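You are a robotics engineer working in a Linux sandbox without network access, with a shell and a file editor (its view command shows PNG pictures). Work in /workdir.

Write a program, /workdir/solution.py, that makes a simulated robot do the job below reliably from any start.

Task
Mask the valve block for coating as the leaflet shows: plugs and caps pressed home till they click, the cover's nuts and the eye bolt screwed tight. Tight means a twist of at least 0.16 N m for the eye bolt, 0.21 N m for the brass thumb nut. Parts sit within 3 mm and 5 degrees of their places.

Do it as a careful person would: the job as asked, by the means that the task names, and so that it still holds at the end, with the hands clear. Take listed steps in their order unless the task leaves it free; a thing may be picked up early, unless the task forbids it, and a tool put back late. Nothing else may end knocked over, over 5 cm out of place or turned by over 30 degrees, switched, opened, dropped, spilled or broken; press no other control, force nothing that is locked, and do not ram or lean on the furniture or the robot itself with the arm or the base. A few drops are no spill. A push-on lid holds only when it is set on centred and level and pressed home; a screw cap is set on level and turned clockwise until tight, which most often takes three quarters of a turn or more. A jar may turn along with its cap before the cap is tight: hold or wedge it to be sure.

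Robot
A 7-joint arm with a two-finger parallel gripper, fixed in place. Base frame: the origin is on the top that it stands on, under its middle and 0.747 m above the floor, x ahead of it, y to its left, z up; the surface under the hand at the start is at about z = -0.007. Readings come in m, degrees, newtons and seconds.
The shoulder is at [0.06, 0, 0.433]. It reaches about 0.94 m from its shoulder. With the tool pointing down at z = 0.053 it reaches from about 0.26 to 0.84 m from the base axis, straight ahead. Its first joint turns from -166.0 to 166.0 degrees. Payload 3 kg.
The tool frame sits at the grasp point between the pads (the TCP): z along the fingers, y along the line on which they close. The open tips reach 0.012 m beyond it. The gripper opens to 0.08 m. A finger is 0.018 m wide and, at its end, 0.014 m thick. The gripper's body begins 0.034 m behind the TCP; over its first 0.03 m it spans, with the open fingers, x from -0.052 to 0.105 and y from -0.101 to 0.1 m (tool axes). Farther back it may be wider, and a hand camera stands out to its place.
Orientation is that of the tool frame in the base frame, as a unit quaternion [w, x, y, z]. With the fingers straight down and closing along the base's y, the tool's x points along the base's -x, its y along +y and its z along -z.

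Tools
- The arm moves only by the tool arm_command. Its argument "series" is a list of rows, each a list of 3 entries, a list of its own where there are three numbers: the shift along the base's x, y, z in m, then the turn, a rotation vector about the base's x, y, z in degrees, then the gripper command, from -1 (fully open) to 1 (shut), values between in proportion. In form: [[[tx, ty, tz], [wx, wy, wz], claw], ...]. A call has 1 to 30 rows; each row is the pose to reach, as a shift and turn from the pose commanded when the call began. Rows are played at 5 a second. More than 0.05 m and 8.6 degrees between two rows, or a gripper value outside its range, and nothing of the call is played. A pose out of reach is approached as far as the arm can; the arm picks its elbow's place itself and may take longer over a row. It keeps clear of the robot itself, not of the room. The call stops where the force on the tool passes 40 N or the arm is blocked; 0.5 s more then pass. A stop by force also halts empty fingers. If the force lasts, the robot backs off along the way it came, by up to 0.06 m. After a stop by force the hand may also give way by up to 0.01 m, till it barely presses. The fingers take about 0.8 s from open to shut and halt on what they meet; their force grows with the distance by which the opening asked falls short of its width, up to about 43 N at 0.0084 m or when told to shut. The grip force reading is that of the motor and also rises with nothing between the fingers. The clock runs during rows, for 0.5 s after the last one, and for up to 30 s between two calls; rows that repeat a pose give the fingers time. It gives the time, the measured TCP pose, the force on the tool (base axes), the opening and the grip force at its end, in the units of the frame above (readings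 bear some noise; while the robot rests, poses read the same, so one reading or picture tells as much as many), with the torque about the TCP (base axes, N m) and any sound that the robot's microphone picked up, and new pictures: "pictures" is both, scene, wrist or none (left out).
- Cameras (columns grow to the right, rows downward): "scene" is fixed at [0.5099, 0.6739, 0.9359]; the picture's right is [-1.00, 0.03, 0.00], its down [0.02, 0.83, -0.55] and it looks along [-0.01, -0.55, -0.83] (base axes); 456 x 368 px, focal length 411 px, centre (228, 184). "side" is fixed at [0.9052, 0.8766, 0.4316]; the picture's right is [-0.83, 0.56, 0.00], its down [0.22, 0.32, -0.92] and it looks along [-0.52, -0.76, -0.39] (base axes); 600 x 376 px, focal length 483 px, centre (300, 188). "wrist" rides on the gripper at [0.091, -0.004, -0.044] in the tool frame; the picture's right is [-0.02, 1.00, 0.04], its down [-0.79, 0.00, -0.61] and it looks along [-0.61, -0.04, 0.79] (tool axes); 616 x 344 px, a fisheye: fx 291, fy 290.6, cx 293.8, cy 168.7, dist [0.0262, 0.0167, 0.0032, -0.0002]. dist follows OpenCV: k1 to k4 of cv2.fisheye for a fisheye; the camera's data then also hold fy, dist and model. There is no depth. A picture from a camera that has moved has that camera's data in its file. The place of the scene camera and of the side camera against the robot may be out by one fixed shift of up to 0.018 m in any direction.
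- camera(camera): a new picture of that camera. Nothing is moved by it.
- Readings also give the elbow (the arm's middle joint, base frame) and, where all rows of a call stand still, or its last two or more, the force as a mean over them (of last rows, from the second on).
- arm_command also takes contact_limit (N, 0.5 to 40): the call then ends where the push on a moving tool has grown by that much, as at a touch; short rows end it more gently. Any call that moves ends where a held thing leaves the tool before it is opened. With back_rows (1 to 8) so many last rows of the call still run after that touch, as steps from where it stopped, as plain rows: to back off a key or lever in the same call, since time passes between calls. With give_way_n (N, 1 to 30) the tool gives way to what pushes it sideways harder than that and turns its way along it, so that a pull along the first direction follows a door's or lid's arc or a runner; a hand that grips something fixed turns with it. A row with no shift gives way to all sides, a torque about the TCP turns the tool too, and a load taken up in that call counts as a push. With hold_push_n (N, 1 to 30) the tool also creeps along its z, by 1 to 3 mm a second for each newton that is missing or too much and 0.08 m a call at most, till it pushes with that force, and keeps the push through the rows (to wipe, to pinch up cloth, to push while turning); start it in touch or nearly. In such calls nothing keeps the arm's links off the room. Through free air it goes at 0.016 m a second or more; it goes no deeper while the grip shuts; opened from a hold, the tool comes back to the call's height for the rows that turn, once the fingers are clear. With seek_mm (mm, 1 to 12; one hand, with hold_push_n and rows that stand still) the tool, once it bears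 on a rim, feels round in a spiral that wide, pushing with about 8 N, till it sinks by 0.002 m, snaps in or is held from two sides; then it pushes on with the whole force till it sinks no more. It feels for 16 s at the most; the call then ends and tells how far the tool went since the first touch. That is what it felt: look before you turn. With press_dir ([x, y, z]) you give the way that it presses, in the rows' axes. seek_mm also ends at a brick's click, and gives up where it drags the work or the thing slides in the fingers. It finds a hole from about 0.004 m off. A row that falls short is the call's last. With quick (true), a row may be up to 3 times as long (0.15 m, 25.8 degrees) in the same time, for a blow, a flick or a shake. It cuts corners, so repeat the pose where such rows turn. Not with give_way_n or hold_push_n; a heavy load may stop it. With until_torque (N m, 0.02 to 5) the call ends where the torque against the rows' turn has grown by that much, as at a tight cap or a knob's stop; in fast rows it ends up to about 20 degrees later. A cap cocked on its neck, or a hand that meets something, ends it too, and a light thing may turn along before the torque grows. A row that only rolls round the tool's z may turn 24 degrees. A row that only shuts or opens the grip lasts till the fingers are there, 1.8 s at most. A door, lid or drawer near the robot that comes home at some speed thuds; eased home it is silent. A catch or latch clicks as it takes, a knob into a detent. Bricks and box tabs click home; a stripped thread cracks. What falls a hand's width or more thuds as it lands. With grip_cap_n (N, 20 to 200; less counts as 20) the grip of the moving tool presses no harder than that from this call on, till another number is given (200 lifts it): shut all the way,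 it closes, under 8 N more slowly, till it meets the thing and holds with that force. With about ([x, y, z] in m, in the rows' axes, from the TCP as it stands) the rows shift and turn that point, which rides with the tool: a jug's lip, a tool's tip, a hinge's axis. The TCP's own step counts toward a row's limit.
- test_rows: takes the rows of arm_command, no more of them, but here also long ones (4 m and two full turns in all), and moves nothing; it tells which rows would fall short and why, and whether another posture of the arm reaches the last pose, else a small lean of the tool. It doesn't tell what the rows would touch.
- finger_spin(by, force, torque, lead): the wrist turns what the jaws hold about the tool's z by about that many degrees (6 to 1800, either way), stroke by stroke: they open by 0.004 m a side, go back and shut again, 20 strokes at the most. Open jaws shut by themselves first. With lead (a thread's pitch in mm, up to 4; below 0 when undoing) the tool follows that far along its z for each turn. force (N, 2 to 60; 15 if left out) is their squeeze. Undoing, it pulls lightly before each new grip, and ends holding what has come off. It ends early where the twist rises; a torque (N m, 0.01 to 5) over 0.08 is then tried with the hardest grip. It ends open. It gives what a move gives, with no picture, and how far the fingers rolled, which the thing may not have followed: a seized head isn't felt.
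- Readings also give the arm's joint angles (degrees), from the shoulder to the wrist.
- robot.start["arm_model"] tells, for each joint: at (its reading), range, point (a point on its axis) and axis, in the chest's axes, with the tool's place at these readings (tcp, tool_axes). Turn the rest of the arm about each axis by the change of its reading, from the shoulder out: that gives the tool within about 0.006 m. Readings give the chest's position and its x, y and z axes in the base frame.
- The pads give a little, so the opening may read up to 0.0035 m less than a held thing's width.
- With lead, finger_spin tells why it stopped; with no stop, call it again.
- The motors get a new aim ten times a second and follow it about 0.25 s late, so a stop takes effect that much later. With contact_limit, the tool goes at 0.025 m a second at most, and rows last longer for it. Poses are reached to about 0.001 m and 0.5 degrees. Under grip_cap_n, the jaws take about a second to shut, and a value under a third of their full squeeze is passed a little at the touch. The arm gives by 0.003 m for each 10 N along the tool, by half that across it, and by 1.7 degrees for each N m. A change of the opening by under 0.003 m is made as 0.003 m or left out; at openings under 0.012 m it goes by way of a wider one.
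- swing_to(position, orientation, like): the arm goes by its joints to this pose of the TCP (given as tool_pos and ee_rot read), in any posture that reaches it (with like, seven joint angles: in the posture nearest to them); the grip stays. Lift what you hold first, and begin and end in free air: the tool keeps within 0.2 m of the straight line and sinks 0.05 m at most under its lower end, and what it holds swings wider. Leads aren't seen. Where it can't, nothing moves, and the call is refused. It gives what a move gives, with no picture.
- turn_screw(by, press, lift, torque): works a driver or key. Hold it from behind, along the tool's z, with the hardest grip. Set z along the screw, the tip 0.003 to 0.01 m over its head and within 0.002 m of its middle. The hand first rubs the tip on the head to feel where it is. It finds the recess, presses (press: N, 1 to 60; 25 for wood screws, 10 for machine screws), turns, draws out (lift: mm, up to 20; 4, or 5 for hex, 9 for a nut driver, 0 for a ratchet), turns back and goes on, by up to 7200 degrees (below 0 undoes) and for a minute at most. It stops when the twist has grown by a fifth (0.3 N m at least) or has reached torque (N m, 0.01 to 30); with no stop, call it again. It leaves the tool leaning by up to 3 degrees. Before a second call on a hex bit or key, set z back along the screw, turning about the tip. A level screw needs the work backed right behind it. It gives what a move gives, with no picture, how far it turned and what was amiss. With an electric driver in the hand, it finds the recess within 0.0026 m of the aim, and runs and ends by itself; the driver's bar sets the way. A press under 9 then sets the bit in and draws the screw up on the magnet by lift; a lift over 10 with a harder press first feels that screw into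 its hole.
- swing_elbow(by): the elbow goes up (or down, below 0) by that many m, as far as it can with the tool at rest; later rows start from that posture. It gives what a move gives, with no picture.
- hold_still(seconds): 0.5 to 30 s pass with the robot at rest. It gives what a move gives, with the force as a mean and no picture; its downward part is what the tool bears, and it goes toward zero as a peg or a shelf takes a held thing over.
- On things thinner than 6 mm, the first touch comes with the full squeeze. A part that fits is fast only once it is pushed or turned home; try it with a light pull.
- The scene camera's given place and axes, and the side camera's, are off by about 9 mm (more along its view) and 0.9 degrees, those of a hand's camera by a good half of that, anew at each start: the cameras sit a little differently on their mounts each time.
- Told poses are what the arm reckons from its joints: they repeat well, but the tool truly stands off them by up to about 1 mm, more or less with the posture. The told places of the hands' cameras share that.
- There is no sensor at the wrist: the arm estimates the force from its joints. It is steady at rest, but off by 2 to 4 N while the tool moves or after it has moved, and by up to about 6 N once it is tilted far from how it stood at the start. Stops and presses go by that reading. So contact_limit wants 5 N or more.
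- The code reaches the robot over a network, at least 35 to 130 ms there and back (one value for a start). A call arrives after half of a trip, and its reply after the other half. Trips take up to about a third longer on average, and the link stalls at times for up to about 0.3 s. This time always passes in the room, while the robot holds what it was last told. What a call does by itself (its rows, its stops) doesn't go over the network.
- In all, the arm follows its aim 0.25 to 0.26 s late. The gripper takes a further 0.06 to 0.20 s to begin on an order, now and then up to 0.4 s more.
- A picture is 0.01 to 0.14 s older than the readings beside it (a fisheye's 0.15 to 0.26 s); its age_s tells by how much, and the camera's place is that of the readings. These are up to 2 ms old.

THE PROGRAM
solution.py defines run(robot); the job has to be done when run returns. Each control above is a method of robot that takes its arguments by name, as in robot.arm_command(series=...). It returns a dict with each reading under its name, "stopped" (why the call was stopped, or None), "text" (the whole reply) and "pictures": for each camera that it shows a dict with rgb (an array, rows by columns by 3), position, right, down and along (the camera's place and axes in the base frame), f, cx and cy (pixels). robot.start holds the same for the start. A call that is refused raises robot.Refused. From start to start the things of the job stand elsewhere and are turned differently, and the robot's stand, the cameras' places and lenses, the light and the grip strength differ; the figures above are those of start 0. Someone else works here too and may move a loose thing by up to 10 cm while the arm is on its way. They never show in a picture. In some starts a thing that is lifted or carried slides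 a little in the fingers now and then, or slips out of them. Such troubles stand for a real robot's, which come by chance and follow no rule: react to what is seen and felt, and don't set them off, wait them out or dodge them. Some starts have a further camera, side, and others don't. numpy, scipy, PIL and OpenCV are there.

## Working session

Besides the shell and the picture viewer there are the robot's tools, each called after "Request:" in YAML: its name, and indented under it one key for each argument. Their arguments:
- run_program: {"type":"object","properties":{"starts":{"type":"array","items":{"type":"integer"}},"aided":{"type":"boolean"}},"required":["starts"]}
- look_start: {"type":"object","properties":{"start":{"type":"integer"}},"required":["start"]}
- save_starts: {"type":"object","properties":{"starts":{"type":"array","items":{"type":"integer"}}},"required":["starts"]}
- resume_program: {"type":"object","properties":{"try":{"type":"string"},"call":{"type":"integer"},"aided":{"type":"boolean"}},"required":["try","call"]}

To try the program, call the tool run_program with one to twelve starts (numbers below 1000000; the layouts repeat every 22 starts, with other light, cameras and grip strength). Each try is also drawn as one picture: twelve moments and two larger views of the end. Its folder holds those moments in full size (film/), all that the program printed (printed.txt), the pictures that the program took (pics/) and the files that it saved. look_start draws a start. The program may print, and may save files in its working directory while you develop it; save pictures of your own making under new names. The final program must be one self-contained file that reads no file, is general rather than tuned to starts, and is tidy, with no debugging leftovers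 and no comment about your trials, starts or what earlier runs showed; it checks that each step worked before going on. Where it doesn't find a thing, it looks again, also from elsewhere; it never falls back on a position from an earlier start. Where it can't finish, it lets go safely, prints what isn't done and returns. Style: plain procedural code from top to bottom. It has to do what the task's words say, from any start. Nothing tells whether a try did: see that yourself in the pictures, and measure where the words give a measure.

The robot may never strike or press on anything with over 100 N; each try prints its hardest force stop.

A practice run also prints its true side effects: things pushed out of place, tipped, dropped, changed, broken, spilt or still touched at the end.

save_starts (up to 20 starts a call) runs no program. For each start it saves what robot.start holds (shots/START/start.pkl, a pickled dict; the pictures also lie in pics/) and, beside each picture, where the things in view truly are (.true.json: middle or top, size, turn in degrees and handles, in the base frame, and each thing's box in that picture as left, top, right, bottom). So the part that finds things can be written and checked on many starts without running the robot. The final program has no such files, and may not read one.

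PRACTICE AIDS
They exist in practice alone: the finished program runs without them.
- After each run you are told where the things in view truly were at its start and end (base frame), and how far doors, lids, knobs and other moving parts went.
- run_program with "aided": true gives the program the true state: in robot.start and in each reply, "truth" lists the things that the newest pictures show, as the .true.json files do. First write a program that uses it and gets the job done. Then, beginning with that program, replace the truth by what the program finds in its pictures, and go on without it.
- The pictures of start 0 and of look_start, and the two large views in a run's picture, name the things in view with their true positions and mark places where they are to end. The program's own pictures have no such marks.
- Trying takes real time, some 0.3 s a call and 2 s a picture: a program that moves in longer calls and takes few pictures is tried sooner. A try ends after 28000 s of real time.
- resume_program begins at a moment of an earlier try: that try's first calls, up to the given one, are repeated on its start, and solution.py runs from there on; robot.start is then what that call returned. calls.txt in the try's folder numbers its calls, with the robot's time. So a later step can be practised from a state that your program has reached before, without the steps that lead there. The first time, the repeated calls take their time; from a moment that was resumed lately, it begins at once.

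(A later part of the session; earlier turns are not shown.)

View /workdir/v/a.png

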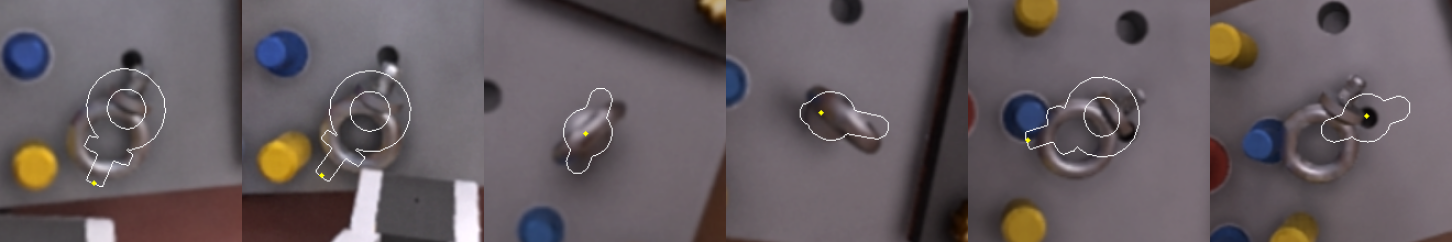

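```bash
cd /workdir && wc -l src/*.py && cat src/h_parts.py
```

```text
   124 src/a_head.py
   107 src/b_pictures.py
   115 src/c_arm.py
   149 src/d_space.py
   112 src/e_moves.py
   141 src/f_block.py
   112 src/g_around.py
   195 src/h_parts.py
   151 src/i_fit.py
   158 src/j_survey.py
   199 src/k_grasp.py
   115 src/l_find.py
    86 src/lz_draw.py
   174 src/m_handle.py
   169 src/n_fasten.py
    97 src/o_main.py
  2204 total
# ---------------------------------------------------------------- the parts

def lathe(*rings):
    """A convex round piece from its rings, each as radius and height in mm."""
    return np.vstack([circle(radius, 24) + UP * height for radius, height in rings]) / 1000


def plug(colour, tip, stem, flange, lying):
    pieces = [lathe((tip, 0), (stem - 0.4, 3), (stem, 12)), lathe((flange, 12), (flange, 15)),
              lathe((5.5, 15), (5.5, 33))]
    return Record(colour=colour, pieces=pieces, tilts=lying + (0, 180))


def ring_pieces(radius, thickness, height):
    section = circle(thickness, 10) + [radius, 0, 0]
    return [(np.vstack([section @ turn('y', a), section @ turn('y', a + 20)]) + UP * height) / 1000
            for a in range(0, 360, 20)]


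# A part's frame has z along its axis as fitted, from its lowest point. It can rest at the given
# tilts of that axis from the upright; it then leans about its x.
KINDS = {
    'red': plug('red', 6.5, 9.3, 12.5, (90, 111, 72)),
    'blue': plug('blue', 4.2, 6.5, 9.5, (102.5, 72)),
    'green': plug('green', 2.2, 4.4, 7.5, (96, 72)),
    'cap': Record(colour='yellow', tilts=(90, 0, 180), pieces=[lathe((7.7, 0), (7.7, 23.3), (6, 25))]),
    'nut': Record(colour='yellow', tilts=(0, 90, 180),
                  pieces=[lathe((8, 0), (8, 5)), lathe((12.6, 5), (12.6, 17))]),
    'eye bolt': Record(colour='grey', tilts=(101,), pieces=[
        lathe((3.4, 0), (3.4, 12)), lathe((9.5, 12), (9.5, 16)), *ring_pieces(12.3, 4.2, 32.5)]),
    'cover': Record(colour='grey', tilts=(0,),
                    pieces=[box_skin(box(pose(), (-0.022, -0.05, 0), (0.022, 0.05, 0.013)), 0.013)]),
}
HUES = {'red': (1.0, -0.2), 'blue': (-0.42, 0.47), 'green': (-0.54, -0.47), 'yellow': (0.28, -1.08),
        'grey': (0.04, 0.01)}
# The areas in square mm that the parts may show to a camera. From afar, a nut passes for a cap.
AREAS = {'red': (280, 1400), 'blue': (120, 900), 'green': (110, 900), 'cap': (130, 1300),
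         'eye bolt': (300, 1600), 'cover': (2200, 6500)}
SURROUND = np.vstack([circle(0.06), circle(0.08)])


def shape(job, kind):
    return [job.size * piece for piece in KINDS[kind].pieces]


def height_of(job, kind):
    return np.vstack(shape(job, kind))[:, 2].max()


def look_alike(a, b):
    return a == b or {a, b} == {'cap', 'nut'}


def is_fitted(job, part):
    return part.seat is not None and part.seat not in job.seats


def part_boxes(job, part):
    if part.T is None:
        reach = 0.056 if part.kind == 'cover' else 0.028 if part.kind == 'eye bolt' else 0.017
        return [box(pose(at=part.at), (-reach, -reach, -0.01), (reach, reach, 0.018))]
    pieces = shape(job, part.kind)
    pieces = pieces[:2] + [np.vstack(pieces[2:])] if len(pieces) > 3 else pieces
    return [box(part.T, piece.min(0), piece.max(0)) for piece in pieces]


def hue_of(log):
    """Red and blue against green."""
    return log[..., ::2] - log[..., 1:2]


def colour_share(job, hue, colour, ground):
    """About 1 where a hue is that colour's, and 0 or less where it is the ground's or another part's."""
    own = np.array(job.hues[colour])
    others = [ground] + [other for name, other in job.hues.items() if name != colour]
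    return np.min([(hue - other) @ (own - other) / length(own - other) ** 2 for other in others], 0)


def learn_ground(job, views):
    """The hues of the bench and of the block in this light."""
    rim = to_base(job.block, circle(1, 60) * [0.19, 0.12, 0] - UP * BLOCK[2])
    top = to_base(job.block, circle(1, 30) * [0.06, 0.05, 0])
    for name, points in (('bench', rim), ('grey', top)):
        seen = [hue_of(sample(view.log, project(view, points)))[sample(view.free, project(view, points)) > 0.99]
                for view in views]
        job.hues[name] = np.median(np.vstack(seen), 0)


def floor_under(job, point):
    """The height of the face that a thing at this point would lie on."""
    for solid in (block_body(job), job.holder):
        if solid and np.all(np.abs(to_local(solid.T, point)[:2]) < solid.half[:2]):
            return solid.T[2, 3] + solid.half[2]
    return job.bench


def on_block(job, point):
    return bool(np.all(np.abs(to_local(job.block, point)[:2]) < job.size * BLOCK[:2] / 2))


def covered_by(job, view, parts):
    """The pixels that parts cover, with a margin of about 2 mm."""
    margin = 0.002 * np.vstack([circle(1, 6), UP, -UP])[:, None]
    return outline_mask(view, [(to_base(part.T, piece[::2]) + margin).reshape(-1, 3)
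                               for part in parts for piece in shape(job, part.kind)
                               if angle_between(view.T[:3, 2], part.at - view.T[:3, 3]) < 70], 1)


def bare_top(job, view):
    """The pixels that show the plain top of the block around the eye bolt's hole, or what lies on it."""
    strip = box(job.block, job.size * BLOCK * [-0.255, -0.48, 0], job.size * BLOCK * [0.1, 0.48, 0])
    holes = [to_base(job.block, job.size * (circle(radius + 0.0025) + [x, y, 0])) for _, x, y, radius in HOLES]
    fitted = covered_by(job, view, [part for part in job.parts if is_fitted(job, part)])
    return hidden_by(view, [strip], 0) & ~outline_mask(view, holes) & ~fitted & (view.free > 0.5)


def unevenness(job, view, bare):
    """About 1 where shiny metal shows on the bare top, and 0 where that is smooth."""
    mm = view.focal[0] / length(1000 * (view.T[:3, 3] - job.block[:3, 3]))

    def mean(image, reach):
        return blurred(image * np.float32(bare), reach * mm) / (blurred(np.float32(bare), reach * mm) + 1e-6)

    light = view.log.mean(-1)
    uneven = mean(np.minimum(np.abs(mean(light, 0.4) - mean(light, 1.5)) / 0.04, 1), 1.2)
    return bare * cv2.erode(np.maximum(uneven, ~bare), np.ones((int(mm) * 2 + 3,) * 2))


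def spot_eye_bolt(job, view):
    """The eye bolt on the block, where its colour does not tell, in a list like that of spot_parts."""
    rows, columns = np.nonzero(unevenness(job, view, bare_top(job, view)) > 0.6)
    far = length(view.T[:3, 3] - job.block[:3, 3])
    if len(job.seats) != 1 or far > 0.32 or len(rows) * (1000 * far / view.focal[0]) ** 2 < 60:
        return []
    return [('eye bolt', on_level(view, np.median([columns, rows], 1), job.block[2, 3] + 0.015))]


def spot_parts(job, view, free):
    """Patches of the parts' colours and sizes in a view: (kind, middle)."""
    hue, found = hue_of(view.log), []
    masks = {colour: colour_share(job, hue, colour, job.hues['bench']) > 0.5 for colour in HUES}
    coloured = masks['red'] | masks['blue'] | masks['green'] | masks['yellow']
    masks['grey'] = grown(grown(masks['grey'] & ~grown(coloured, 2), 2), -2)
    block = hidden_by(view, [block_body(job), *block_fittings(job)], 2)
    ground = (length(hue - job.hues['bench']) < 0.17) | block | hidden_by(view, [job.holder], 2)
    inner = grown(np.pad(free[1:-1, 1:-1], 1), -1)
    free = free & ~covered_by(job, view, [part for part in job.parts if part.seat])
    for colour, mask in masks.items():
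        mask = mask & free & ~block if colour == 'grey' else mask & free
        count, labels, stats, middles = cv2.connectedComponentsWithStats(mask.astype(np.uint8))
        cut = np.bincount(labels[~inner], minlength=count)
        compact = length(stats[:, 2:4]) ** 2 < 9 * stats[:, 4]
        for i in np.flatnonzero((stats[:, 4] > 20) & (cut < 4) & compact):
            for level in (job.block[2, 3], job.holder.T[2, 3] + job.holder.half[2], job.bench):
                at = on_level(view, middles[i], level + 0.01)
                if floor_under(job, at) >= level - 1e-6:
                    break
            area = stats[i, 4] * (1000 * length(view.T[:3, 3] - at) / view.focal[0] / job.size) ** 2
            kinds = [kind for kind, (least, most) in AREAS.items()
                     if KINDS[kind].colour == colour and least < area < most]
            if kinds and well_seen(view, at):
                around = sample(np.float32(np.dstack([ground & free, free])), project(view, at + SURROUND))
                if around[:, 0].sum() > 0.6 * around[:, 1].sum():
                    found.append((kinds[0], at))
    return found


def well_seen(view, point):
    sight = view.T[:3, 3] - point
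    return length(sight) < 0.72 and angle_between(sight, UP) < 58 and length(point[:2]) < 1.02


def update_parts(job, view):
    """Notes where a view shows loose parts, and forgets those that it shows to be gone."""
    free = (view.free > 0.5) & ~hidden_by(view, [job.leaflet, *STAND[:3]], 3)
    unseen = [part for part in job.parts if not part.seat]
    for kind, at in spot_parts(job, view, free) + spot_eye_bolt(job, view):
        alike = [part for part in unseen if length((part.at - at)[:2]) < 0.022 and look_alike(part.kind, kind)]
        if alike:
            part = min(alike, key=lambda other: length(other.at - at))
            unseen = [other for other in unseen if other is not part]
            if part.T is None or length((part.at - at)[:2]) > 0.012:
                part.at, part.T = (part.at + at) / 2, None
            part.trust = min(part.trust + 1, 4)
        else:
            job.parts.append(Record(kind=kind, at=at, T=None, trust=1, seat=None, misses=0, failures=0, turned=0))
    screens = [block_body(job), job.holder]
    for part in unseen:
        reach = 0.06 if part.kind == 'cover' else 0.03
        whole = sample(np.float32(free), project(view, part.at + circle(reach, 12))).min() > 0.99
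        if whole and well_seen(view, part.at) and in_sight(view.T[:3, 3], part.at, screens):
            part.trust -= 1
    job.parts = [part for part in job.parts if part.trust > 0]
```

```bash
cd /workdir && cat src/i_fit.py && cat t32.py && cat ed.py
```

```text
# ---------------------------------------------------------------- a part's pose from its outline

def close_up(view, middle, reach, half=110):
    """The part of a view around a point, as a camera without distortion would take it."""
    sight = middle - view.T[:3, 3]
    crop = Record(T=pose(turn_onto(view.T[:3, 2], sight) @ view.T[:3, :3], view.T[:3, 3]), fisheye=None,
                  focal=np.full(2, half * length(sight) / reach), centre=np.full(2, half - 0.5))
    pixels = np.stack(np.meshgrid(np.arange(2 * half), np.arange(2 * half)), -1)
    source = project(view, view.T[:3, 3] + rays(crop, pixels))
    crop.rgb, crop.log = sample(view.rgb, source), sample(view.log, source)
    crop.free = sample(view.free, source) > 0.99
    return crop


def part_crop(job, view, kind, middle):
    """A close-up with a vote for each pixel: 1 where it shows such a part, -1 where it does not,
    and 0 where it is hidden or may show a neighbour of the same colour."""
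    colour = KINDS[kind].colour
    crop = close_up(view, middle, {'cover': 0.085, 'eye bolt': 0.045}.get(kind, 0.033))
    for solid in (block_body(job), job.holder):
        sides = np.trunc(np.clip(to_local(solid.T, [middle, view.T[:3, 3]]) / solid.half, -1, 1))
        if sides[0].any() and (colour == 'grey' or not np.any(sides[0] * sides[1] > 0)):
            crop.free &= ~hidden_by(crop, [solid], 2)
    crop.free &= ~covered_by(job, crop, [part for part in job.parts if is_fitted(job, part) and part.kind != 'cover'])
    others = hidden_by(crop, [solid for part in job.parts if KINDS[part.kind].colour == colour != 'grey'
                              and 0.025 < length(part.at - middle) < 0.15 for solid in part_boxes(job, part)], 1)
    share, clear = np.zeros(crop.free.shape), crop.free & ~others
    if kind == 'eye bolt' and on_block(job, middle):
        crop.free = bare_top(job, crop)
        share = unevenness(job, crop, crop.free) - 0.15
    elif clear.mean() > 0.1:
        share = grey_share(job, crop, kind) if colour == 'grey' else coloured_share(job, crop, colour, clear)
    crop.votes = np.float32(np.clip((share - 0.42) * 6, -1, ~others) * crop.free)
    return crop


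def coloured_share(job, crop, colour, clear):
    """How much of a colour each pixel has, measured against the strongest of it among the clear pixels."""
    hue, bench = hue_of(crop.log), job.hues['bench']
    own = job.hues[colour] - bench
    shares = [colour_share(job, hue, colour, bench), (hue - bench) @ own / (own @ own)]
    return np.min([share / np.clip(np.percentile(share[clear], 97), 0.8, 2.5) for share in shares], 0)


def grey_share(job, crop, kind):
    """How much each pixel differs from the ground around it, towards grey or, for metal, in light."""
    hue, light = hue_of(crop.log), crop.log.mean(-1)
    ground = np.median(hue[crop.free], 0)
    share = colour_share(job, hue, 'grey', ground)
    share /= np.clip(np.percentile(share[crop.free], 97 if kind == 'eye bolt' else 92), 0.6, 2)
    if kind == 'eye bolt':
        share += 0.5 * np.clip(light - np.median(light[crop.free]), -1, 0.6)
    return share


def silhouette(crop, pieces, T):
    local = to_local(crop.T, to_base(T, np.vstack(pieces)))
    pixels = np.round(16 * (crop.centre + crop.focal * local[:, :2] / local[:, 2:])).astype(np.int32)
    mask = np.zeros(crop.free.shape, np.uint8)
    for corners in np.split(pixels, np.cumsum([len(piece) for piece in pieces])[:-1]):
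        cv2.fillConvexPoly(mask, cv2.convexHull(corners), 1, shift=4)
    return mask


def overlap(crops, pieces, T):
    """How well the outline at a pose agrees with the votes, from 0 to 1."""
    common, joint = 0, 1.0
    for crop in crops:
        mask = silhouette(crop, pieces, T)
        yes, no = np.array(cv2.mean(crop.split_votes, mask)[:2]) * cv2.countNonZero(mask)
        common, joint = common + yes, joint + crop.all_for + no
    return common / joint


def keep_patch(crop, middle):
    """Drops the votes for all but the large patch nearest to a point; gives that patch's middle pixel."""
    count, labels, stats, middles = cv2.connectedComponentsWithStats(np.uint8(grown(crop.votes > 0, 3)))
    away = length(middles - project(crop, middle))
    best = np.argmax(np.r_[0.1, stats[1:, 4] / (1 + (away[1:] / 40) ** 2)])
    crop.votes[(labels != best) & (crop.votes > 0)] = 0
    crop.split_votes = np.dstack([np.maximum(crop.votes, 0), np.maximum(-crop.votes, 0)])
    crop.all_for = crop.split_votes[..., 0].sum()
    return middles[best]


def resting_pose(job, kind, x, y, yaw, tilt, floor):
    """The pose of a part that rests on a floor with its middle over x, y."""
    R = turn('z', yaw) @ turn('x', tilt)
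    middle = R[:, 2] * height_of(job, kind) / 2
    return pose(R, (x - middle[0], y - middle[1], floor - (np.vstack(shape(job, kind)) @ R[2]).min()))


def middle_of(job, kind, T):
    return to_base(T, UP * height_of(job, kind) / 2)


def fit_resting(job, views, kind, near):
    """The ways in which a part may rest near a point, or stand in an open seat: a list of (overlap, pose)."""
    pieces, floor = shape(job, kind), floor_under(job, near)
    crops = [part_crop(job, view, kind, near) for view in views]
    pixels = [keep_patch(crop, near) for crop in crops]
    seen = on_level(crops[0], pixels[0], floor + 0.009)
    starts = []
    for tilt in KINDS[kind].tilts:
        span = 180 if kind == 'cover' else 360 if tilt % 180 else 1
        trials = []
        for yaw in range(0, span, 10):
            T = resting_pose(job, kind, seen[0], seen[1], yaw, tilt, floor)
            rows, columns = np.nonzero(silhouette(crops[0], pieces, T))
            if len(rows):
                x, y, _ = 2 * seen - on_level(crops[0], [columns.mean(), rows.mean()], seen[2])
                trials.append((overlap(crops, pieces, resting_pose(job, kind, x, y, yaw, tilt, floor)), x, y, yaw, tilt))
        trials.sort(reverse=True)
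        starts += trials[:1] + [trial for trial in trials if abs(wrapped(trial[3] - trials[0][3])) > 120][:1]
    fits = []
    for _, x, y, yaw, tilt in sorted(starts, reverse=True)[:4]:
        found, score = polish(lambda p: overlap(crops, pieces, resting_pose(job, kind, *p, tilt, floor)),
                              [x, y, yaw], [0.001, 0.001, 5], 90)
        fits.append((score, resting_pose(job, kind, *found, tilt, floor)))
    for seat, yaw in product(job.seats + [PARKING], range(0, 180, 6 if kind == 'eye bolt' else 180)):
        T = seat_pose(job, seat) @ pose(turn('z', yaw))
        if seat.kind == kind and length((T[:3, 3] - near)[:2]) < 0.015:
            showing = [np.maximum(piece, [-1, -1, job.block[2, 3] - T[2, 3]]) for piece in pieces]
            fits.append((overlap(crops, showing, T) + 0.04, T))
    return fits or [(0, pose(at=near))]


def outline_match(crop, mask):
    """The share of a mask's outline along which a close-up shows an edge."""
    my, mx = np.gradient(blurred(np.float32(mask), 1))
    rim = (np.hypot(mx, my) > 0.2) & crop.free
    nx, ny = unit(np.c_[mx[rim], my[rim]]).T[..., None]
    gy, gx = (slope[rim] for slope in np.gradient(blurred(crop.log, 1.5), axis=(0, 1)))
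    across, along = length(gx * nx + gy * ny) ** 2, length(gx * ny - gy * nx) ** 2
    return np.sum(across / (across + 3 * along + 0.03 ** 2)) / (len(across) + 10)


def refit(job, view, kind, placed, steps):
    """The best overlap and its three values p, for a part that is at about placed(p = 0).
    The overlap is None where most of the part is hidden."""
    middle, pieces = middle_of(job, kind, placed(np.zeros(3))), shape(job, kind)
    crop = part_crop(job, view, kind, middle)
    expected = silhouette(crop, pieces, placed(np.zeros(3))) > 0
    if np.mean(crop.free[expected]) < 0.5:
        return None, np.zeros(3)
    crop.votes = np.minimum(crop.votes, grown(expected, 20))
    keep_patch(crop, middle)
    found, score = polish(lambda p: overlap([crop], pieces, placed(p)), np.zeros(3), steps, 90)
    return score, found


from devlib import *
ims=[]
for run,calls in (('050_start160',(992,995)),('050_start162',(1046,1049)),('044_start121',(993,1004))):
    j=job_at(run,calls[0])
    for c in calls:
        v=view_at(run,c,j,0); b=block_by_holes(j,v,j.block,.008)
        if b is not None: place_block(j,b)
        f=spot_eye_bolt(j,v); print(run,c,f)
        if not f: continue
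        fits=sorted(fit_resting(j,[v],'eye bolt',f[0][1]),key=lambda x:-x[0])
        s,T,k=likeliest(j,[v],['eye bolt'],f[0][1]); print('   ',round(s,2),round(tilt_of(T)),middle_of(j,k,T),round(bearing(T[:,0])),[round(a,2) for a,t in fits if abs(tilt_of(t)-tilt_of(T))>5][:1])
        ims.append(overlay(j,v,'eye bolt',T,f[0][1]))
tile(ims,6,scale=1.1)
for d in sorted(glob.glob('runs/0[45][07]_start*')):
    run=d[5:]
    if not glob.glob(d+'/ck_*') or run[:3]=='040': continue
    j=job_at(run,9999)
    if len(j.seats)>1: continue
    n=max(int(f.split('_')[-1][:-4]) for f in glob.glob(d+'/ck_*'))
    v=view_at(run,n,j,j.opening); b=bare_top(j,v); print(run[9:],len(spot_eye_bolt(j,v)),np.percentile(unevenness(j,v,b)[b],[50,95]).round(2),end='; ')
def sub(f,a,b):
    import glob; f=glob.glob(f'/workdir/src/{f}_*.py')[0] if len(f)==1 else f
    s=open(f).read(); assert s.count(a)==1,(f,s.count(a),a); open(f,'w').write(s.replace(a,b))
def redef(f,name,new):
    import glob,re; f=glob.glob(f'/workdir/src/{f}_*.py')[0] if len(f)==1 else f
    s=open(f).read(); a=s.index(f'def {name}('); b=s.index('\n\n\n',a)+3
    open(f,'w').write(s[:a]+(new.strip('\n')+'\n\n\n' if new.strip() else '')+s[b:])
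```

```bash
cd /workdir && cat src/m_handle.py src/n_fasten.py src/o_main.py
```

```text
# ---------------------------------------------------------------- taking, laying and setting parts

def sink(job, T, limit, step=0.004):
    """Goes slowly to a pose, or till the tool touches something; gives the height left to go."""
    move(job, T, step, contact_limit=limit)
    return job.tool[2, 3] - T[2, 3]


def rise(job, by=HOVER):
    reply = move(job, shifted(job.aim, UP * by), 0.012)
    if reply['stopped']:
        raise Trouble(f'the hand could not rise: {reply["stopped"]}')


def check_held(job):
    if job.opening < 0.004:
        raise Trouble(f'the {job.held.kind} is not between the fingers')


def grip_lightly(job):
    """A soft cap goes onto its stud only while it is round, so it is gripped anew till it is barely squeezed."""
    width = grip_width(job, 'cap')
    for attempt in range(10):
        if attempt:
            set_fingers(job, width + 0.006)
        set_fingers(job, width - 0.0012 - 0.0002 * (attempt % 3))
        stay(job, 1)
        if job.squeeze > 1.5 and job.opening > width - 0.0017 - 0.0001 * attempt:
            return


def seen_again(job, view, part):
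    """A part's pose as a view shows it now, if it still lies about as it did."""
    def placed(p):
        return pose(turn('z', p[2]), part.at + [p[0], p[1], 0]) @ shifted(part.T, -part.at)

    refined = by_its_holes(job, view, part.kind, part.T) if part.kind == 'cover' else None
    if refined is not None:
        return refined
    shows_turn = part.kind == 'cover' or 20 < tilt_of(part.T) < 150
    score, p = refit(job, view, part.kind, placed, [0.001, 0.001, 3 * shows_turn])
    if length(p[:2]) > 0.006 or abs(p[2]) > 12 or not (score is None or is_good_fit(part.kind, score + 0.1)):
        update_parts(job, view)
        raise Trouble(f'the {part.kind} no longer lies as it did')
    return placed(p)


def pick(job, part, way, lightly=False):
    """Takes a part and lifts it, after a last look at it."""
    set_fingers(job, way.opening)
    travel(job, way.above, way.q)
    view, in_hand = look(job), inverse(way.T) @ part.T
    if part.seat:
        check_standing(job, view, part)
    T = way.T if part.seat else seen_again(job, view, part) @ inverse(in_hand)
    approach(job, T)
    job.held, job.rest_turn, part.seat = part, T[:3, :3], None
    job.in_hand = shifted(in_hand, to_local(job.tool, T[:3, 3]) * [1, 0, 1])
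    if lightly:
        grip_lightly(job)
    else:
        set_fingers(job, 0, 200 if part.kind in ('cover', 'nut') else 20)
    rise(job)
    check_held(job)


def let_go(job, seat=None):
    """Opens the fingers, notes where the part is left, and lifts the hand clear."""
    part, T = job.held, job.tool @ job.in_hand
    if seat:
        T[:3, 3] = seat_pose(job, seat)[:3, 3]
    set_fingers(job, job.opening + (0.009 if seat else 0.013))
    job.held, part.seat, part.T, part.at = None, seat, T, middle_of(job, part.kind, T)
    rise(job)


def lay_down(job, seat=None):
    way = way_to_lay(job, seat)
    travel(job, way.above, way.q)
    check_held(job)
    sink(job, way.T, 7)
    let_go(job)


def make_room(job, part):
    """Lays the nearest loose neighbour of a part elsewhere, or else draws the block away from it."""
    def room(block):
        gap = box_distance(block_body(job), to_base(job.block, to_local(block, part.at)))
        return min(gap - 0.07, room_to_work(job, block))

    for other in sorted(job.parts, key=lambda other: length(other.at - part.at)):
        if other is not part and not other.seat and length(other.at - part.at) < 0.13:
            inspect(job, other)
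            way = way_to_shift(job, other)
            if way:
                pick(job, other, way)
                return lay_down(job)
    if on_block(job, part.at):
        raise Trouble(f'the hand cannot get at the {part.kind}')
    draw_block(job, room)


def take_for(job, part, seat):
    """Gets a part into the hand with a grip that suits its seat. On the way it may have to be
    turned over, or laid where the hand can take it so."""
    for _ in range(7):
        fitting = way_to_fit(job, part, seat)
        if fitting and not needs_turning(part.kind, part.T):
            return pick(job, part, fitting, lightly=part.kind == 'cap')
        way = fitting or way_to_shift(job, part)
        if way:
            pick(job, part, way)
            job.rest_turn = righted(job) if fitting else job.rest_turn
            lay_down(job, seat)
        else:
            make_room(job, part)
        inspect(job, part)
    raise Trouble(f'the {part.kind} will not lie so that it can be fitted')


def cap_slide(job):
    """How far the held cap has slid up in the fingers, by its outline in the hand camera's picture."""
    T, slides = job.tool @ job.in_hand, np.arange(-0.006, 0.0145, 0.0005)
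    crop = part_crop(job, look(job), 'cap', middle_of(job, 'cap', T))
    masks = [silhouette(crop, shape(job, 'cap'), shifted(T, UP * by)) > 0 for by in slides]
    best = np.argmax([outline_match(crop, mask) + crop.votes[mask].sum() / mask.sum() for mask in masks])
    if crop.votes[masks[best]].sum() <= 0:
        raise Trouble('the cap is not to be seen between the fingers')
    return slides[best]


def slip_over_stud(job, T, depth):
    """Lowers a cap over its stud. Its grip is too light to feel a miss, which shows as a slide instead."""
    slide = cap_slide(job)
    approach(job, shifted(T, UP * (depth + 0.004 - slide)))
    move(job, shifted(T, UP * (depth - 0.009 - slide)), 0.002)
    if cap_slide(job) - slide > max(0.6 * (T[2, 3] + depth - slide - job.tool[2, 3]), 0.002):
        raise Trouble('the cap does not go onto its stud')
    move(job, shifted(T, UP * 0.003), 0.003)


def feel_into_seat(job, T, depth):
    """Lowers the held part into its seat, and feels around for it if the part bears on the rim.
    The eye bolt tips in the fingers when it is dragged, so it is dabbed at places close by first."""
    part, opening, enough = job.held, job.opening, np.clip(0.004, 0.35 * depth, 0.6 * depth)
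    across, along = 0.0015 * T[:3, 1], 0.0018 * np.cross(T[:3, 1], UP)
    for aside in (0, across, -across, along, -along) if part.kind == 'eye bolt' else [0]:
        approach(job, shifted(T, aside + UP * (depth + 0.008)))
        left = sink(job, shifted(T, aside), 8, 0.002)
        if left <= enough:
            break
    if left > enough and (part.kind != 'eye bolt' or part.failures > 1):
        stay(job, 5, hold_push_n=8, seek_mm=4, press_dir=[0, 0, -1])
        left = sink(job, shifted(job.aim, UP * (T - job.aim)[2, 3]), 8, 0.002)
    if left > enough or abs(job.opening - opening) > 0.003:
        raise Trouble(f'the {part.kind} does not go into its place')


def set_in(job, seat):
    """Carries the held part to its seat, lowers it in and lets go."""
    way = way_to_seat(job, job.held, seat, job.in_hand, -LEAST_GAP)
    if way is None:
        raise Trouble(f'the {seat.kind} cannot be brought to its place in this grip')
    travel(job, way.above, way.q)
    check_held(job)
    depth = job.size * (seat.rim - seat.at[2])
    job.clicked = False
    if seat.kind == 'cap':
        slip_over_stud(job, way.T, depth)
    else:
        feel_into_seat(job, way.T, depth)
    let_go(job, seat)


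# ---------------------------------------------------------------- pressing and screwing home

THREAD_PITCH = 0.00125


def check_standing(job, view, part):
    """Makes sure that a view shows the part's colour where its head should be."""
    crop = part_crop(job, view, part.kind, part.at)
    head = silhouette(crop, shape(job, part.kind)[-1:], part.T) > 0
    if np.sum(crop.votes[head] > 0) < 0.6 * np.sum(crop.free[head]):
        part.seat = None
        raise Trouble(f'the {part.kind} is not seen to stand in its place')


def home_pose(job, part):
    return shifted(part.T, UP * (job.block[2, 3] + job.size * ORDER[part.kind][1] - part.T[2, 3]))


def press_home(job, part):
    """Presses on a plug or cap with the shut fingers, harder each time, till it clicks."""
    top = to_base(home_pose(job, part), UP * height_of(job, part.kind))
    heading, pitch = (v.ravel() for v in np.meshgrid(np.arange(0, 360, 15.0), [0, -15, 15, -30]))
    R = tool_turn(heading, pitch)
    tips = np.c_[0.009 * np.sign(pitch), 0 * pitch, 0 * pitch + TIP]
    way = first(from_overhead(job, part, pose(R, top - np.einsum('nij,nj->ni', R, tips)), 0, np.abs(pitch) / 5))
    if way is None:
        raise Trouble(f'the hand cannot get over the {part.kind}')
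    travel(job, way.above, way.q)
    set_fingers(job, 0)
    check_standing(job, look(job), part)
    for force in (20, 28, 35):
        if job.clicked:
            break
        approach(job, shifted(way.T, UP * 0.005))
        sink(job, shifted(way.T, -UP * 0.01), force, 0.001)
        rise(job)
    if not job.clicked:
        raise Trouble(f'the {part.kind} does not click home')


def roll(job, way, angle, sinking, **options):
    """Rolls the upright tool clockwise by an angle; gives the reason if it was stopped."""
    start, count = bearing(job.aim[:, 0]), int(abs(angle) / 23) + 1
    rows = [[[0, 0, float(-share * sinking)], [0, 0, float(-share * angle)], job.claw]
            for share in np.arange(1, count + 1) / count]
    aim = pose(turn('z', -angle) @ job.aim[:3, :3], job.aim[:3, 3] - UP * sinking)
    stopped = call(job, 'arm_command', aim, series=rows, **options)['stopped']
    way.rolled += angle / 2 + wrapped(start - bearing(job.aim[:, 0]) - angle / 2)
    return stopped


def room_to_roll(job, part, way, sense):
    """How far the things around let the open hand roll from a grip, clockwise (1) or back (-1)."""
    solids = obstacles(job, part)
    for angle in range(5, 365, 5):
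        if hand_clearance(job, way.T @ pose(turn('z', sense * angle)), way.opening, solids) < 0.0025:
            return angle - 5
    return np.inf


def free_roll(job, way, q, sense):
    """How much farther the hand can roll in a posture, clockwise (1) or back (-1)."""
    return max(min(way.room[sense] - sense * way.rolled, abs(job.limits[6, max(sense, 0)] - q[6]) - 15), 0)


def way_to_screw(job, part):
    """The upright grip on a nut or the eye bolt that allows the longest strokes."""
    is_nut, home = part.kind == 'nut', home_pose(job, part)
    spins = range(0, 360, 20) if is_nut else (90, 270)
    grips = [shifted(home @ grasp(job, part.kind, 0, spin), UP * (0.002 if is_nut else 0.015)) for spin in spins]
    ways = list(islice(from_overhead(job, part, grips, grip_width(job, part.kind) + 0.009), 6))
    for way in ways:
        way.rolled, way.room = 0, {sense: room_to_roll(job, part, way, sense) for sense in (1, -1)}
        way.sweep = sum(free_roll(job, way, way.q, sense) for sense in (1, -1))
    way = max(ways, key=lambda other: min(other.sweep, 230) - other.cost, default=None)
    if way is None or way.sweep < (40 if is_nut else 125):
        raise Trouble(f'the hand has no room to turn the {part.kind}')
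    return way


def wind_back(job, part, way, needed):
    """Centres the open hand and, if it cannot roll on by the angle needed, rolls it back.
    For the eye bolt it goes back by half a turn, so that the fingers meet the ring's faces again."""
    centred = way.T @ pose(turn('z', way.rolled))
    if not np.allclose(job.aim[:2], centred[:2], atol=1e-5):
        move(job, centred, 0.004)
    if free_roll(job, way, job.q, 1) < needed:
        back = min(free_roll(job, way, job.q, -1), 300 if part.kind == 'nut' else 180)
        if roll(job, way, -back, (job.aim - way.T)[2, 3]):
            raise Trouble(f'the hand met something beside the {part.kind}')


def stroke(job, part, way, angle):
    """Turns a part clockwise in one grip, by up to an angle, or till the twist is well over that of a
    tight one. Gives the reason if it was stopped, and the opening before and after."""
    is_nut = part.kind == 'nut'
    wind_back(job, part, way, way.sweep / 2 if is_nut else max(way.sweep / 2 - 90, 10))
    start, ahead = way.rolled, min(free_roll(job, way, job.q, 1), angle)
    before = set_fingers(job, 0, 200 if is_nut else 20)['opening']
    if before < 0.004:
        part.seat = None
    if part.seat is None or ahead < 5:
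        raise Trouble(f'the fingers get no hold to turn the {part.kind}')
    stopped = roll(job, way, ahead, THREAD_PITCH * ahead / 360, until_torque=(3 if is_nut else 2) * TIGHT[part.kind])
    after = job.opening
    set_fingers(job, way.opening)
    part.turned += way.rolled - start
    part.T = part.T @ pose(turn('z', start - way.rolled))
    return stopped, before, after


def wind(job, part, way, angle):
    """Turns a nut by an angle, stroke by stroke, or till a stroke is stopped."""
    goal, stopped = part.turned + angle, None
    while part.turned < goal - 5 and not stopped:
        stopped = stroke(job, part, way, max(goal - part.turned, 45))[0]


def bears_twist(job, part, way):
    """Whether a nut withstands the twist at which it counts as tight."""
    wind_back(job, part, way, 35)
    start = bearing(job.aim[:, 0])
    reply = call(job, 'finger_spin', by=35, force=60, torque=TIGHT[part.kind], lead=1000 * THREAD_PITCH)
    job.aim = job.tool
    way.rolled += wrapped(start - bearing(job.aim[:, 0]))
    return 'torque' in str(reply['stopped'])


def tighten_nut(job, part, way):
    """Runs a nut down till it has twice borne the twist. Brisk strokes, in which the fingers slip
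    over it, draw it tighter than that."""
    wind(job, part, way, 5.7 * 360 - part.turned)
    proofs = 0
    for _ in range(14):
        wind(job, part, way, 120)
        if proofs == 2:
            return True
        proofs += bears_twist(job, part, way)
    return False


def tighten_eye_bolt(job, part, way):
    """Turns the eye bolt till the twist ends a stroke, and its ring stands so fast that it pries the fingers apart."""
    thickness, angle = np.inf, 180
    for _ in range(45):
        stopped, before, after = stroke(job, part, way, angle)
        thickness = min(thickness, before, after)
        pried = after > thickness + 0.0006
        if (pried and 'torque' in str(stopped)) or after > thickness + 0.002:
            return True
        angle = 25 if pried else 180
    return False


def screw_home(job, part):
    way = way_to_screw(job, part)
    travel(job, way.above, way.q)
    set_fingers(job, way.opening)
    if part.kind == 'nut' and not part.turned:
        check_standing(job, look(job), part)
    approach(job, way.T)
    tight = tighten_nut(job, part, way) if part.kind == 'nut' else tighten_eye_bolt(job, part, way)
    rise(job)
    if not tight:
        raise Trouble(f'the {part.kind} does not come tight')
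    if part.turned < 4 * 360:
        raise Trouble(f'the {part.kind} binds before it is down')


# ---------------------------------------------------------------- the job

def difficulty(job, part, seat):
    return min([cost for _, cost in fitting_grasps(job, part, part.T, seat)], default=np.inf)


def bring_to_seat(job, part):
    """Sets a part into the open seat that is hardest to get at, if need be by way of the easiest."""
    seats = [seat for seat in job.seats if seat.kind == part.kind]
    costs = [difficulty(job, part, seat) for seat in seats]
    stages = [seats[np.argmax(costs)]]
    if min(costs) < max(costs) == np.inf:
        stages = [seats[np.argmin(costs)]] + (stages if tilt_of(part.T) > 20 else [])
    for seat in stages:
        take_for(job, part, seat)
        set_in(job, seat)
    part.failures = part.turned = 0


def fasten(job, part):
    if part.kind in TIGHT:
        screw_home(job, part)
    elif part.kind != 'cover':
        press_home(job, part)
    part.T = home_pose(job, part)
    job.filled.add(part.seat.hole)
    job.seats.remove(part.seat)


def free_the_hand(job):
    """Gets the hand clear and empty, looks where a part may have fallen, and how things stand on the block."""
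    carried, (x, y, _) = job.held, to_local(job.block, job.tool[:3, 3])
    for _ in range(3):
        try:
            rise(job, max(job.block[2, 3] + 0.07 - job.tool[2, 3], 0.002))
            if job.held and job.opening < 0.004:
                job.parts.remove(job.held)
                job.held = None
            if job.held:
                lay_down(job)
            if carried:
                update_parts(job, overview(job, x, y, UP, 0.3))
            return check_block(job)
        except Trouble as trouble:
            print(f'While freeing the hand: {trouble}.')
            job.failed_postures.append(job.goal)
            carried = None
    raise Trouble('the hand cannot be freed')


def fit_next(job):
    """Fits one more part, of the kind that is next in the order."""
    kind = job.seats[0].kind
    for _ in range(10):
        part = find_part(job, kind)
        try:
            if not part.seat or (part.failures > 1 and not part.turned):
                bring_to_seat(job, part)
            return fasten(job, part)
        except Trouble as trouble:
            print(f'Trying again, since {trouble}.')
            part.failures += 1
            job.failed_postures.append(job.goal)
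            free_the_hand(job)
    raise Trouble(f'no try with a {kind} has worked')


def do_the_job(job):
    try:
        survey(job)
    except Trouble as trouble:
        print(f'Looking over the bench again, since {trouble}.')
        job.failed_postures.append(job.goal)
        survey(job)
    for _ in range(2):
        if room_to_work(job, job.block) < 0.013:
            draw_block(job, lambda block: room_to_work(job, block))
    fit_next(job)
    while job.seats:
        free_the_hand(job)
        fit_next(job)
    put_block_back(job)


def run(robot):
    job = new_job(robot)
    try:
        do_the_job(job)
    except (Trouble, TimeUp) as trouble:
        print(f'Stopped, since {trouble}. Not fitted: {", ".join(seat.kind for seat in job.seats) or "nothing"}.')
    job.deadline = np.inf
    try:
        if job.held:
            lay_down(job)
        rise(job)
    except Trouble as trouble:
        print(f'The hand stays where it is, since {trouble}.')
```

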